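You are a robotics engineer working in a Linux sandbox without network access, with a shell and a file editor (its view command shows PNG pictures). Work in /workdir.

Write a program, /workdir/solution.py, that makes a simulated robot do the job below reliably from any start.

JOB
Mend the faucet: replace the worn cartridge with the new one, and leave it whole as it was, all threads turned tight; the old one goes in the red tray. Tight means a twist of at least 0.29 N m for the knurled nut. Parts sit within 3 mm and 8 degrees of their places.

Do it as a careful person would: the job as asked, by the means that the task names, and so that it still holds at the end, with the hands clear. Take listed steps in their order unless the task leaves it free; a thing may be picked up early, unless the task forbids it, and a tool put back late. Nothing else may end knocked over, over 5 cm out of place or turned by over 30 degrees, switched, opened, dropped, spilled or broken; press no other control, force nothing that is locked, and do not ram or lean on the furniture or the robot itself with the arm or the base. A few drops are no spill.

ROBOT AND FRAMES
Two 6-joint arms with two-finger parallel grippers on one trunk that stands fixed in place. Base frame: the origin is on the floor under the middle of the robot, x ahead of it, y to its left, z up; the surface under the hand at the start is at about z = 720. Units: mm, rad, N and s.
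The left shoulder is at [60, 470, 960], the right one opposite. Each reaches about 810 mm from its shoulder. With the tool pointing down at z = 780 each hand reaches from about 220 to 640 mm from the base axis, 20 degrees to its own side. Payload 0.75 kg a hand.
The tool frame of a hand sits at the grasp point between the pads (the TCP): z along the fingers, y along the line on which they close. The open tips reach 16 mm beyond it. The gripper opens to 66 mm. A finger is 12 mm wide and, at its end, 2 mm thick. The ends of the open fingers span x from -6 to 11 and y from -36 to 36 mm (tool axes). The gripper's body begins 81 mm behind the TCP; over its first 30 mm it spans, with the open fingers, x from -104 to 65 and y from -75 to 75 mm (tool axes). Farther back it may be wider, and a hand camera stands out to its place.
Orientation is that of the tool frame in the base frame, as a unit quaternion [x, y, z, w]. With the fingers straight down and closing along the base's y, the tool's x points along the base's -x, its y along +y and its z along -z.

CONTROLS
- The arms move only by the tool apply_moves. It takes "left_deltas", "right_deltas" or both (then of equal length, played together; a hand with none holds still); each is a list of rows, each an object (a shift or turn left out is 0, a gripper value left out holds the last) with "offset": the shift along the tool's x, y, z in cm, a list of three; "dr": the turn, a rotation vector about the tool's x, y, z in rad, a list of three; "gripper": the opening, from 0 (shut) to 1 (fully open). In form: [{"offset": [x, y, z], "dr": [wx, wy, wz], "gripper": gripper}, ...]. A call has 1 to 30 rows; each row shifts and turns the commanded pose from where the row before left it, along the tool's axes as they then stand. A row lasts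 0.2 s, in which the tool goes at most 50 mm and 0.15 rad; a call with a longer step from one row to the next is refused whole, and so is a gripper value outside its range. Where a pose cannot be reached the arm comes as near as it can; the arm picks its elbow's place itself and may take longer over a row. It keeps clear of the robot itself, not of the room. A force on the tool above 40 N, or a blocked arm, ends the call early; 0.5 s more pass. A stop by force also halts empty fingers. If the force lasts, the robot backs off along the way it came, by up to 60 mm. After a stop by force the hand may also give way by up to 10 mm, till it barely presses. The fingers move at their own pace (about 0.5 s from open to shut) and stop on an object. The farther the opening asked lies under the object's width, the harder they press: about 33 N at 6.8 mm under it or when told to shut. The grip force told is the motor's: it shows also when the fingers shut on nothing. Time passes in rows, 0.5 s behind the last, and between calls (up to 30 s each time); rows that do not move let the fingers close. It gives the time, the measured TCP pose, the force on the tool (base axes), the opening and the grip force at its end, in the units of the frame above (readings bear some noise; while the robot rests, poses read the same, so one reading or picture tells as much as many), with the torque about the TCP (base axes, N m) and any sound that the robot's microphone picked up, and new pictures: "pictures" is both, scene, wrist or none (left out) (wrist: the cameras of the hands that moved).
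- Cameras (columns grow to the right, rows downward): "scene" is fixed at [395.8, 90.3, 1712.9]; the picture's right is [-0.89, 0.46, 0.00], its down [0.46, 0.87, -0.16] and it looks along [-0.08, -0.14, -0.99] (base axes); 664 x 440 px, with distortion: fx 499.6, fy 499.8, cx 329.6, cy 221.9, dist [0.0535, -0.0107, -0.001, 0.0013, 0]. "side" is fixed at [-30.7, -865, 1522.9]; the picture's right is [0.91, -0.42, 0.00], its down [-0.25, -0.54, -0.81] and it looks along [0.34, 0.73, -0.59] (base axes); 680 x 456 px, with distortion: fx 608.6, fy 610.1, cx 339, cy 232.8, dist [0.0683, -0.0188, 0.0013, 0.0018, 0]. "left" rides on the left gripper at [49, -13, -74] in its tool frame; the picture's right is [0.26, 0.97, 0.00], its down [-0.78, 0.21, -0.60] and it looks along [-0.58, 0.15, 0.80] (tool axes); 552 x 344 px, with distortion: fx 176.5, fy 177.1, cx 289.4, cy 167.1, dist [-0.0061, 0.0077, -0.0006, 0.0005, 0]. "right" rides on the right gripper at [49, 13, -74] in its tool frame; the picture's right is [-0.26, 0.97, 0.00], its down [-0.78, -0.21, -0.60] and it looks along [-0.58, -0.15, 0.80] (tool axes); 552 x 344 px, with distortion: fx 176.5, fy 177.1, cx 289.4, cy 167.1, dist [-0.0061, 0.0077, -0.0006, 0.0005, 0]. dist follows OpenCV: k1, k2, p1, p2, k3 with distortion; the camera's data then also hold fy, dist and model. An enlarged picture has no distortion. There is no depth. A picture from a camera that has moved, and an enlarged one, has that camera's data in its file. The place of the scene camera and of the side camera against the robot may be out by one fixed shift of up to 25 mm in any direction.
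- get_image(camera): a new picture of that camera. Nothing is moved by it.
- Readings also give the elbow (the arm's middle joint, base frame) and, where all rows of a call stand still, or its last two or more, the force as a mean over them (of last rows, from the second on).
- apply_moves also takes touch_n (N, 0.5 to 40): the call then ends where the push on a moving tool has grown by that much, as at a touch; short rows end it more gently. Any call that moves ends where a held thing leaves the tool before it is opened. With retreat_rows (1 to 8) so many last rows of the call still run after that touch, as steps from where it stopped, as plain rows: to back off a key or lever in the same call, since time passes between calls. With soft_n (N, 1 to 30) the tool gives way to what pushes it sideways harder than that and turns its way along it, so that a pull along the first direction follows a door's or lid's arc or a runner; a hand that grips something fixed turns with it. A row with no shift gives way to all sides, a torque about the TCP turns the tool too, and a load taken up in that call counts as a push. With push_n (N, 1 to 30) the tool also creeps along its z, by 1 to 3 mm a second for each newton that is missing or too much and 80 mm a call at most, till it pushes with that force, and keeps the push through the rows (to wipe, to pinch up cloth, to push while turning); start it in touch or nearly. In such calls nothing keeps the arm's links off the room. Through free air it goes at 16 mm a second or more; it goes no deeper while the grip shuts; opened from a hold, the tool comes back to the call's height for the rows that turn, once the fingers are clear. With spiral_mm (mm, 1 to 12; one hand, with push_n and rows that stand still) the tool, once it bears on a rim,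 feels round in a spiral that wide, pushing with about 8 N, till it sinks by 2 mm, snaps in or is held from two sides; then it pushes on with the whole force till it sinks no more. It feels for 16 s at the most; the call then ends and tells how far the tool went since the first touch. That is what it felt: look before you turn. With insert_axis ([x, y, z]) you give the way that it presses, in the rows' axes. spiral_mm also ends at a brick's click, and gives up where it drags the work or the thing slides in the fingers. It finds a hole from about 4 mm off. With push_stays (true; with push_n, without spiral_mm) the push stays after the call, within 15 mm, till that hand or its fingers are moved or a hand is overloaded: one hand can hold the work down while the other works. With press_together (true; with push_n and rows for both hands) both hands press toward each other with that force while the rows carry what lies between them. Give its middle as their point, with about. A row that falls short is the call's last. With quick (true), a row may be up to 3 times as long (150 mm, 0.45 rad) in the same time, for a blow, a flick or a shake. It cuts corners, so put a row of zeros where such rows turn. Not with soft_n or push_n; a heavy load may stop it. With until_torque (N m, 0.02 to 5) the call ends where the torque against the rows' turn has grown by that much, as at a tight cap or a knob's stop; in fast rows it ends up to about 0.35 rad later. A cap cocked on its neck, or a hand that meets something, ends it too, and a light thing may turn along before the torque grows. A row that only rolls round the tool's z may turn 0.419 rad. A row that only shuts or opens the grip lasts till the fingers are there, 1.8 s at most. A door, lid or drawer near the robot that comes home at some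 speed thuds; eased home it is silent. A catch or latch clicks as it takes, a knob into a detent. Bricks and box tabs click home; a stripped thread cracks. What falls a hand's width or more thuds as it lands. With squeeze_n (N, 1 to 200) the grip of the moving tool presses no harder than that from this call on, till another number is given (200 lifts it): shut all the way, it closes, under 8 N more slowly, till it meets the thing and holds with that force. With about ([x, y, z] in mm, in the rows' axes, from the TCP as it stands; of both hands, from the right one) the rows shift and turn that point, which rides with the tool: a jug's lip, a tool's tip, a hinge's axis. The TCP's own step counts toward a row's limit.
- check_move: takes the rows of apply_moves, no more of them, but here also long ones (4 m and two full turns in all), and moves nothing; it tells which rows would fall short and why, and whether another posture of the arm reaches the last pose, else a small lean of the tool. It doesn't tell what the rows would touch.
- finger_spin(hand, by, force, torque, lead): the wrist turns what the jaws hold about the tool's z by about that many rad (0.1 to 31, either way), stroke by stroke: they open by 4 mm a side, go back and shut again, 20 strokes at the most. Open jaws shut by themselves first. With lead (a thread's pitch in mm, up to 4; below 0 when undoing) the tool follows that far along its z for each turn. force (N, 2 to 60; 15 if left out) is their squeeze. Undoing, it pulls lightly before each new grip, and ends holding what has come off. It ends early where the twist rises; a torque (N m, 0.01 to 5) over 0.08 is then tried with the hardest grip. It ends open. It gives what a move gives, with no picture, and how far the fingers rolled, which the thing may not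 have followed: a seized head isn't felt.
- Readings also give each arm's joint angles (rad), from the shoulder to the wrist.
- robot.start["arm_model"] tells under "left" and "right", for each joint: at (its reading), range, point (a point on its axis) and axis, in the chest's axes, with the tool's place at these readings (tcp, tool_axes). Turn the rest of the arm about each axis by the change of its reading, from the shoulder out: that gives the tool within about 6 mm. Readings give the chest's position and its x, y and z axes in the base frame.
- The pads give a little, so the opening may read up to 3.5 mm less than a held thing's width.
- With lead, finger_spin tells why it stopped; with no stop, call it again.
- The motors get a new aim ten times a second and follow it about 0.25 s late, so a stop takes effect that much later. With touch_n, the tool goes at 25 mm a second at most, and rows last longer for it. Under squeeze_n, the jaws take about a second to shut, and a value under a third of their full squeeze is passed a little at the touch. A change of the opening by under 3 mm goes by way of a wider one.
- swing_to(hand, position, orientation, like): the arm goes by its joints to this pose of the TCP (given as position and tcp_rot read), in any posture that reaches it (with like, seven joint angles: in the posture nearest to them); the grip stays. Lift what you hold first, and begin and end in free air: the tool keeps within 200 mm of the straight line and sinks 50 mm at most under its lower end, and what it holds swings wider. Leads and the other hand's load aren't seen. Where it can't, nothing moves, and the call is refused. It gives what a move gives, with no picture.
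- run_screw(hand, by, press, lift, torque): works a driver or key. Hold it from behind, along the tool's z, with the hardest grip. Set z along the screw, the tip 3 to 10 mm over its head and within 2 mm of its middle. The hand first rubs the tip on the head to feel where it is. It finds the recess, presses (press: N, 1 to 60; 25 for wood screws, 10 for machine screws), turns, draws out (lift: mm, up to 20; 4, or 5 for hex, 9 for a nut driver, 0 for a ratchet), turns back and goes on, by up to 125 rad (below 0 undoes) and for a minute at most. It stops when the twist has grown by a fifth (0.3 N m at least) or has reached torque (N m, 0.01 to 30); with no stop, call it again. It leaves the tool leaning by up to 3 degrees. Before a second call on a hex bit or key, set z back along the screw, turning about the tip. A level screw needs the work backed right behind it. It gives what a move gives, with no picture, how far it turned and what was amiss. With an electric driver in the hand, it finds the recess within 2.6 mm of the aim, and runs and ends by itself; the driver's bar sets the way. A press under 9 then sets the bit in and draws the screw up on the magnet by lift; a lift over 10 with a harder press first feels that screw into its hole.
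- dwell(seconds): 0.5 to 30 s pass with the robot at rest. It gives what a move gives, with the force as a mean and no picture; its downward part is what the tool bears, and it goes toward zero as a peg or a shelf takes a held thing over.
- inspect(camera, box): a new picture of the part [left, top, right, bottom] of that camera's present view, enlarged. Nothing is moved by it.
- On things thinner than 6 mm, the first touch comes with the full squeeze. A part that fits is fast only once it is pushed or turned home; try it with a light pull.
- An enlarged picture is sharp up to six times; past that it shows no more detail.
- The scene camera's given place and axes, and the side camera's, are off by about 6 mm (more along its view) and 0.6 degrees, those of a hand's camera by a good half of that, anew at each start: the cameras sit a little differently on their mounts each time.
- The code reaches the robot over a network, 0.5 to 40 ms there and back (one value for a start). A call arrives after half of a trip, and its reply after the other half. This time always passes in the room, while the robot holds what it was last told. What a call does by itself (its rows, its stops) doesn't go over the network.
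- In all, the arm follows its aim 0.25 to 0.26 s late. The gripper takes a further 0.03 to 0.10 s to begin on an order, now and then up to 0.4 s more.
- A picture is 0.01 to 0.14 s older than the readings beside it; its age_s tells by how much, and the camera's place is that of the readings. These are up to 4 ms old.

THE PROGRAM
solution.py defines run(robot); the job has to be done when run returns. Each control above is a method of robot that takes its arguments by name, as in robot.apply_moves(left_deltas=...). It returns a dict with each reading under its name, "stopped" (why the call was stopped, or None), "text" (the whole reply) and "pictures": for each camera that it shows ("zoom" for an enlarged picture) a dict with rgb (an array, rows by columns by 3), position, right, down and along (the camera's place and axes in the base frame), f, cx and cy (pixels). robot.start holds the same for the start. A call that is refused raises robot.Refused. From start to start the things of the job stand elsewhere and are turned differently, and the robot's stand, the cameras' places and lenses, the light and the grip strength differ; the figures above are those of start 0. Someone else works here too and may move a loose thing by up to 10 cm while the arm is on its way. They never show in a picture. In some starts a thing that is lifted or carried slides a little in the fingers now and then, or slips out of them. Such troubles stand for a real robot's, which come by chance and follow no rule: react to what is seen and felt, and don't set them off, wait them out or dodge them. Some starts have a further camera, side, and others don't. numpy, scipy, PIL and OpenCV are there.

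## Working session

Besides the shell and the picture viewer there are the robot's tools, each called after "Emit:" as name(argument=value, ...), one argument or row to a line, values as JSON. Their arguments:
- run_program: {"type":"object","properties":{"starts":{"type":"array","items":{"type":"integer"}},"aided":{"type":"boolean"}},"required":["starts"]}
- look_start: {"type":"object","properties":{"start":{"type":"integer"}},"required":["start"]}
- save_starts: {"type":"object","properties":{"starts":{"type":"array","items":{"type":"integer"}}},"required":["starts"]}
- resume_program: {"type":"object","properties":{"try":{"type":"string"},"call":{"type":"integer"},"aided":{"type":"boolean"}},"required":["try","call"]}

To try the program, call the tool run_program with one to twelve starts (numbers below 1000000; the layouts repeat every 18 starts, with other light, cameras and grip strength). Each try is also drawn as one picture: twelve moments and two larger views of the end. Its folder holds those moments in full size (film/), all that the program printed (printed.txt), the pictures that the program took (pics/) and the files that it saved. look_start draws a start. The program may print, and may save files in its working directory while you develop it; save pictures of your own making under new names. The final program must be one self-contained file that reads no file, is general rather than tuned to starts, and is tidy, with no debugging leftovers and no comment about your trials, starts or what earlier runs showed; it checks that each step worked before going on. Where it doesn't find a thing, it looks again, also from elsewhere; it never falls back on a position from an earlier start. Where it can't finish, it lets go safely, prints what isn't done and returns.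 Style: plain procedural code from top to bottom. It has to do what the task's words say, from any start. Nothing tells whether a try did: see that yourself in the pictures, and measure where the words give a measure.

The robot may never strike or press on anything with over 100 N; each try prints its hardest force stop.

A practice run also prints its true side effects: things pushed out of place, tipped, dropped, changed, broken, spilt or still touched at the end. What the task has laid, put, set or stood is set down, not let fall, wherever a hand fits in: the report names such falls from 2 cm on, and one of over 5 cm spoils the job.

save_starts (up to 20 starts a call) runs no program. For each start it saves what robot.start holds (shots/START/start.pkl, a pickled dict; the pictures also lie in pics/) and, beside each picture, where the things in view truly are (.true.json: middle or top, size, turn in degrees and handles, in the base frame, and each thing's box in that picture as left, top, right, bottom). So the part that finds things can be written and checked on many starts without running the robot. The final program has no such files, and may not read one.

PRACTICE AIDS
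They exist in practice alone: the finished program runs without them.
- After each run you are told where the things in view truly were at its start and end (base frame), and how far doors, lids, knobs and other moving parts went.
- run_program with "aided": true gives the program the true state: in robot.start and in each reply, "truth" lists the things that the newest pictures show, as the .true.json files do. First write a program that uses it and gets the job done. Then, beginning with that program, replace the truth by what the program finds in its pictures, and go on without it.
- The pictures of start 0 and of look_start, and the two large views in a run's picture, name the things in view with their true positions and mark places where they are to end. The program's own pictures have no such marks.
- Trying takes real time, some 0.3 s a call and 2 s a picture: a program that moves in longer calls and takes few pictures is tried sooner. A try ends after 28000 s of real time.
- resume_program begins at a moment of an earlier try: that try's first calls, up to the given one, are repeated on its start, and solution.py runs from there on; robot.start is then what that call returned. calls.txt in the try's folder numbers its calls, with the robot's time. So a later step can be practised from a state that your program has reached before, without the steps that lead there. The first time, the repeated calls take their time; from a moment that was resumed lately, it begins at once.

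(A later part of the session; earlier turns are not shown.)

```bash
cd /workdir && for s in 3 16 17 22 25 30 32 33; do awk '/== lower.*dome/{c=1} /pick_up.*handle/{if(c) exit} c' runs/024_start$s/log.txt | grep -E "feel|pressed|ON|HEARD" | tr -s ' ' | sed -E 's/^ \. \S+ \S+ (\S+) .*dq \[\S+ (\S+).*lag \[\S+ (\S+) (\S+).*HEARD/rows \1 dq \2 lag \3 \4/; s/\[(\S+ \S+ \S+).*/\1/' | tr '\n' '|' | cut -c1-200; echo; done; grep -A3 -h "pressed" runs/024_*/log.txt >/dev/null; for p in "new" ring nut dome handle; do echo -n "$p: "; cat runs/024_*/log.txt | awk '/pressed/{c=1} c&&/ ON /{print; c=0}' | grep "ON $p" | sed -E 's/.*\[\S+ \S+ (\S+) \S+ \S+ (\S+)\]/\1,\2/' | tr '\n' ' '; echo; done; awk '/== tighten/{c=1} c' runs/024_start3/log.txt | awk '/ON nut/{k++} k==4' | tr -s ' ' | sed -E 's/^ \. \S+ \S+ (\S+) .*dq \[.* (\S+)\] lag \[.* (\S+)\] F \[.*\] (\S+) w (\S+).*/\1:\2,\3,\4/' | grep -v -E "nudge|see" | tr '\n' ' '
```

```text
 feel 3 0.5 0.6 89.8|rows 3 dq 1.1 lag -3 -4 snap | pressed 1.3 0.7 86.0| ON dome 0.1 0.0 85.9|

 feel 3 -0.5 0.2 89.3|rows 3 dq 2.7 lag 3 -8 snap | pressed 0.4 -0.5 85.8| ON dome 0.1 -0.0 86.0|

 feel 3 0.6 0.5 89.4|rows 3 dq 3.4 lag 3 -1 snap | pressed 0.9 0.1 86.3| ON dome -0.5 -0.2 85.8|

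 feel 3 -1.6 0.2 88.4|rows 3 dq 5.0 lag 1 8 snap | pressed -1.4 0.1 85.5| ON dome -0.1 -0.1 85.9|

 feel 3 0.7 2.1 117.0| feel 5 -1.4 0.5 90.4|rows 3 dq 1.8 lag -11 4 snap | pressed -1.1 0.7 84.8| ON dome -0.1 0.0 85.9|

 feel 3 -0.8 -0.2 90.4|rows 3 dq 0.8 lag 0 6 snap | pressed -0.6 -0.6 85.5| ON dome 0.0 -0.1 85.9|

 feel 3 -0.5 -1.4 89.3|rows 3 dq 4.6 lag 7 -1 snap | pressed 0.2 -1.0 86.1| ON dome -0.3 -0.1 85.9|

 feel 3 0.6 0.4 117.4| feel 5 0.6 -1.1 90.2|rows 3 dq 0.4 lag 0 -3 snap | pressed 0.9 -1.0 86.1| ON dome 0.1 0.1 86.0|

new: 60.6,6.1 64.6,-1.9 66.9,0.7 66.3,0.2 65.9,0.1 67.0,0.5 66.2,0.2 66.1,-0.5 66.4,0.5 64.7,0.8 60.4,3.1 
ring: 101.8,43.6 101.5,-49.8 101.9,44.3 101.9,53.9 101.7,45.5 101.7,52.4 101.6,48.5 101.6,-44.1 101.7,50.0 101.6,45.8 
nut: 94.5,40.8 94.4,-48.4 94.5,42.0 94.4,43.1 94.5,49.9 94.4,48.2 94.3,-47.0 94.4,46.2 94.4,45.7 
dome: 86.0,-49.1 85.8,43.8 85.9,44.6 85.9,37.2 85.9,48.0 85.9,-45.5 85.9,47.5 86.0,51.4 
handle: 125.7,-2.9 126.3,0.0 126.5,-1.7 126.3,-2.0 125.5,-1.1 126.4,-0.5 127.0,-0.9 126.6,-1.6 
 ON nut [0.2 0.0 90.4 -0.1 -0.1 -98.9] 1:5.2,10,-0.06 1:0.0,10,-0.01 1:0.0,10,-0.01 1:0.0,9,-0.05 1:0.0,9,0.05  settled [-0.0 0.0 -0.1 0.0 0.3 0.1] 5 1:-2.0,7,-0.07 1:0.0,0,-0.02 3:5.0,5,0.1 2:0.0,8,-0.04 1:0.0,8,-0.01  crept [-0.2 -0.0 -4.9 -0.0 0.0 0.3] strain -1.17 9:1624.0,-3,0.05 1:139.0,-3,0.06 1:142.0,-1,0.07 1:139.0,-1,0.04 1:140.0,-1,0.05 1:138.0,-3,0.06 1:143.0,1,0.1 1:141.0,2,0.08 1:135.0,-3,0.09 1:134.0,-8,0.22 1:105.0,-18,0.37 1:52.0,-29,0.55 1:14.0,-33,0.59 1:3.0,3,0.1 1:0.0,3,-0.01 
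```

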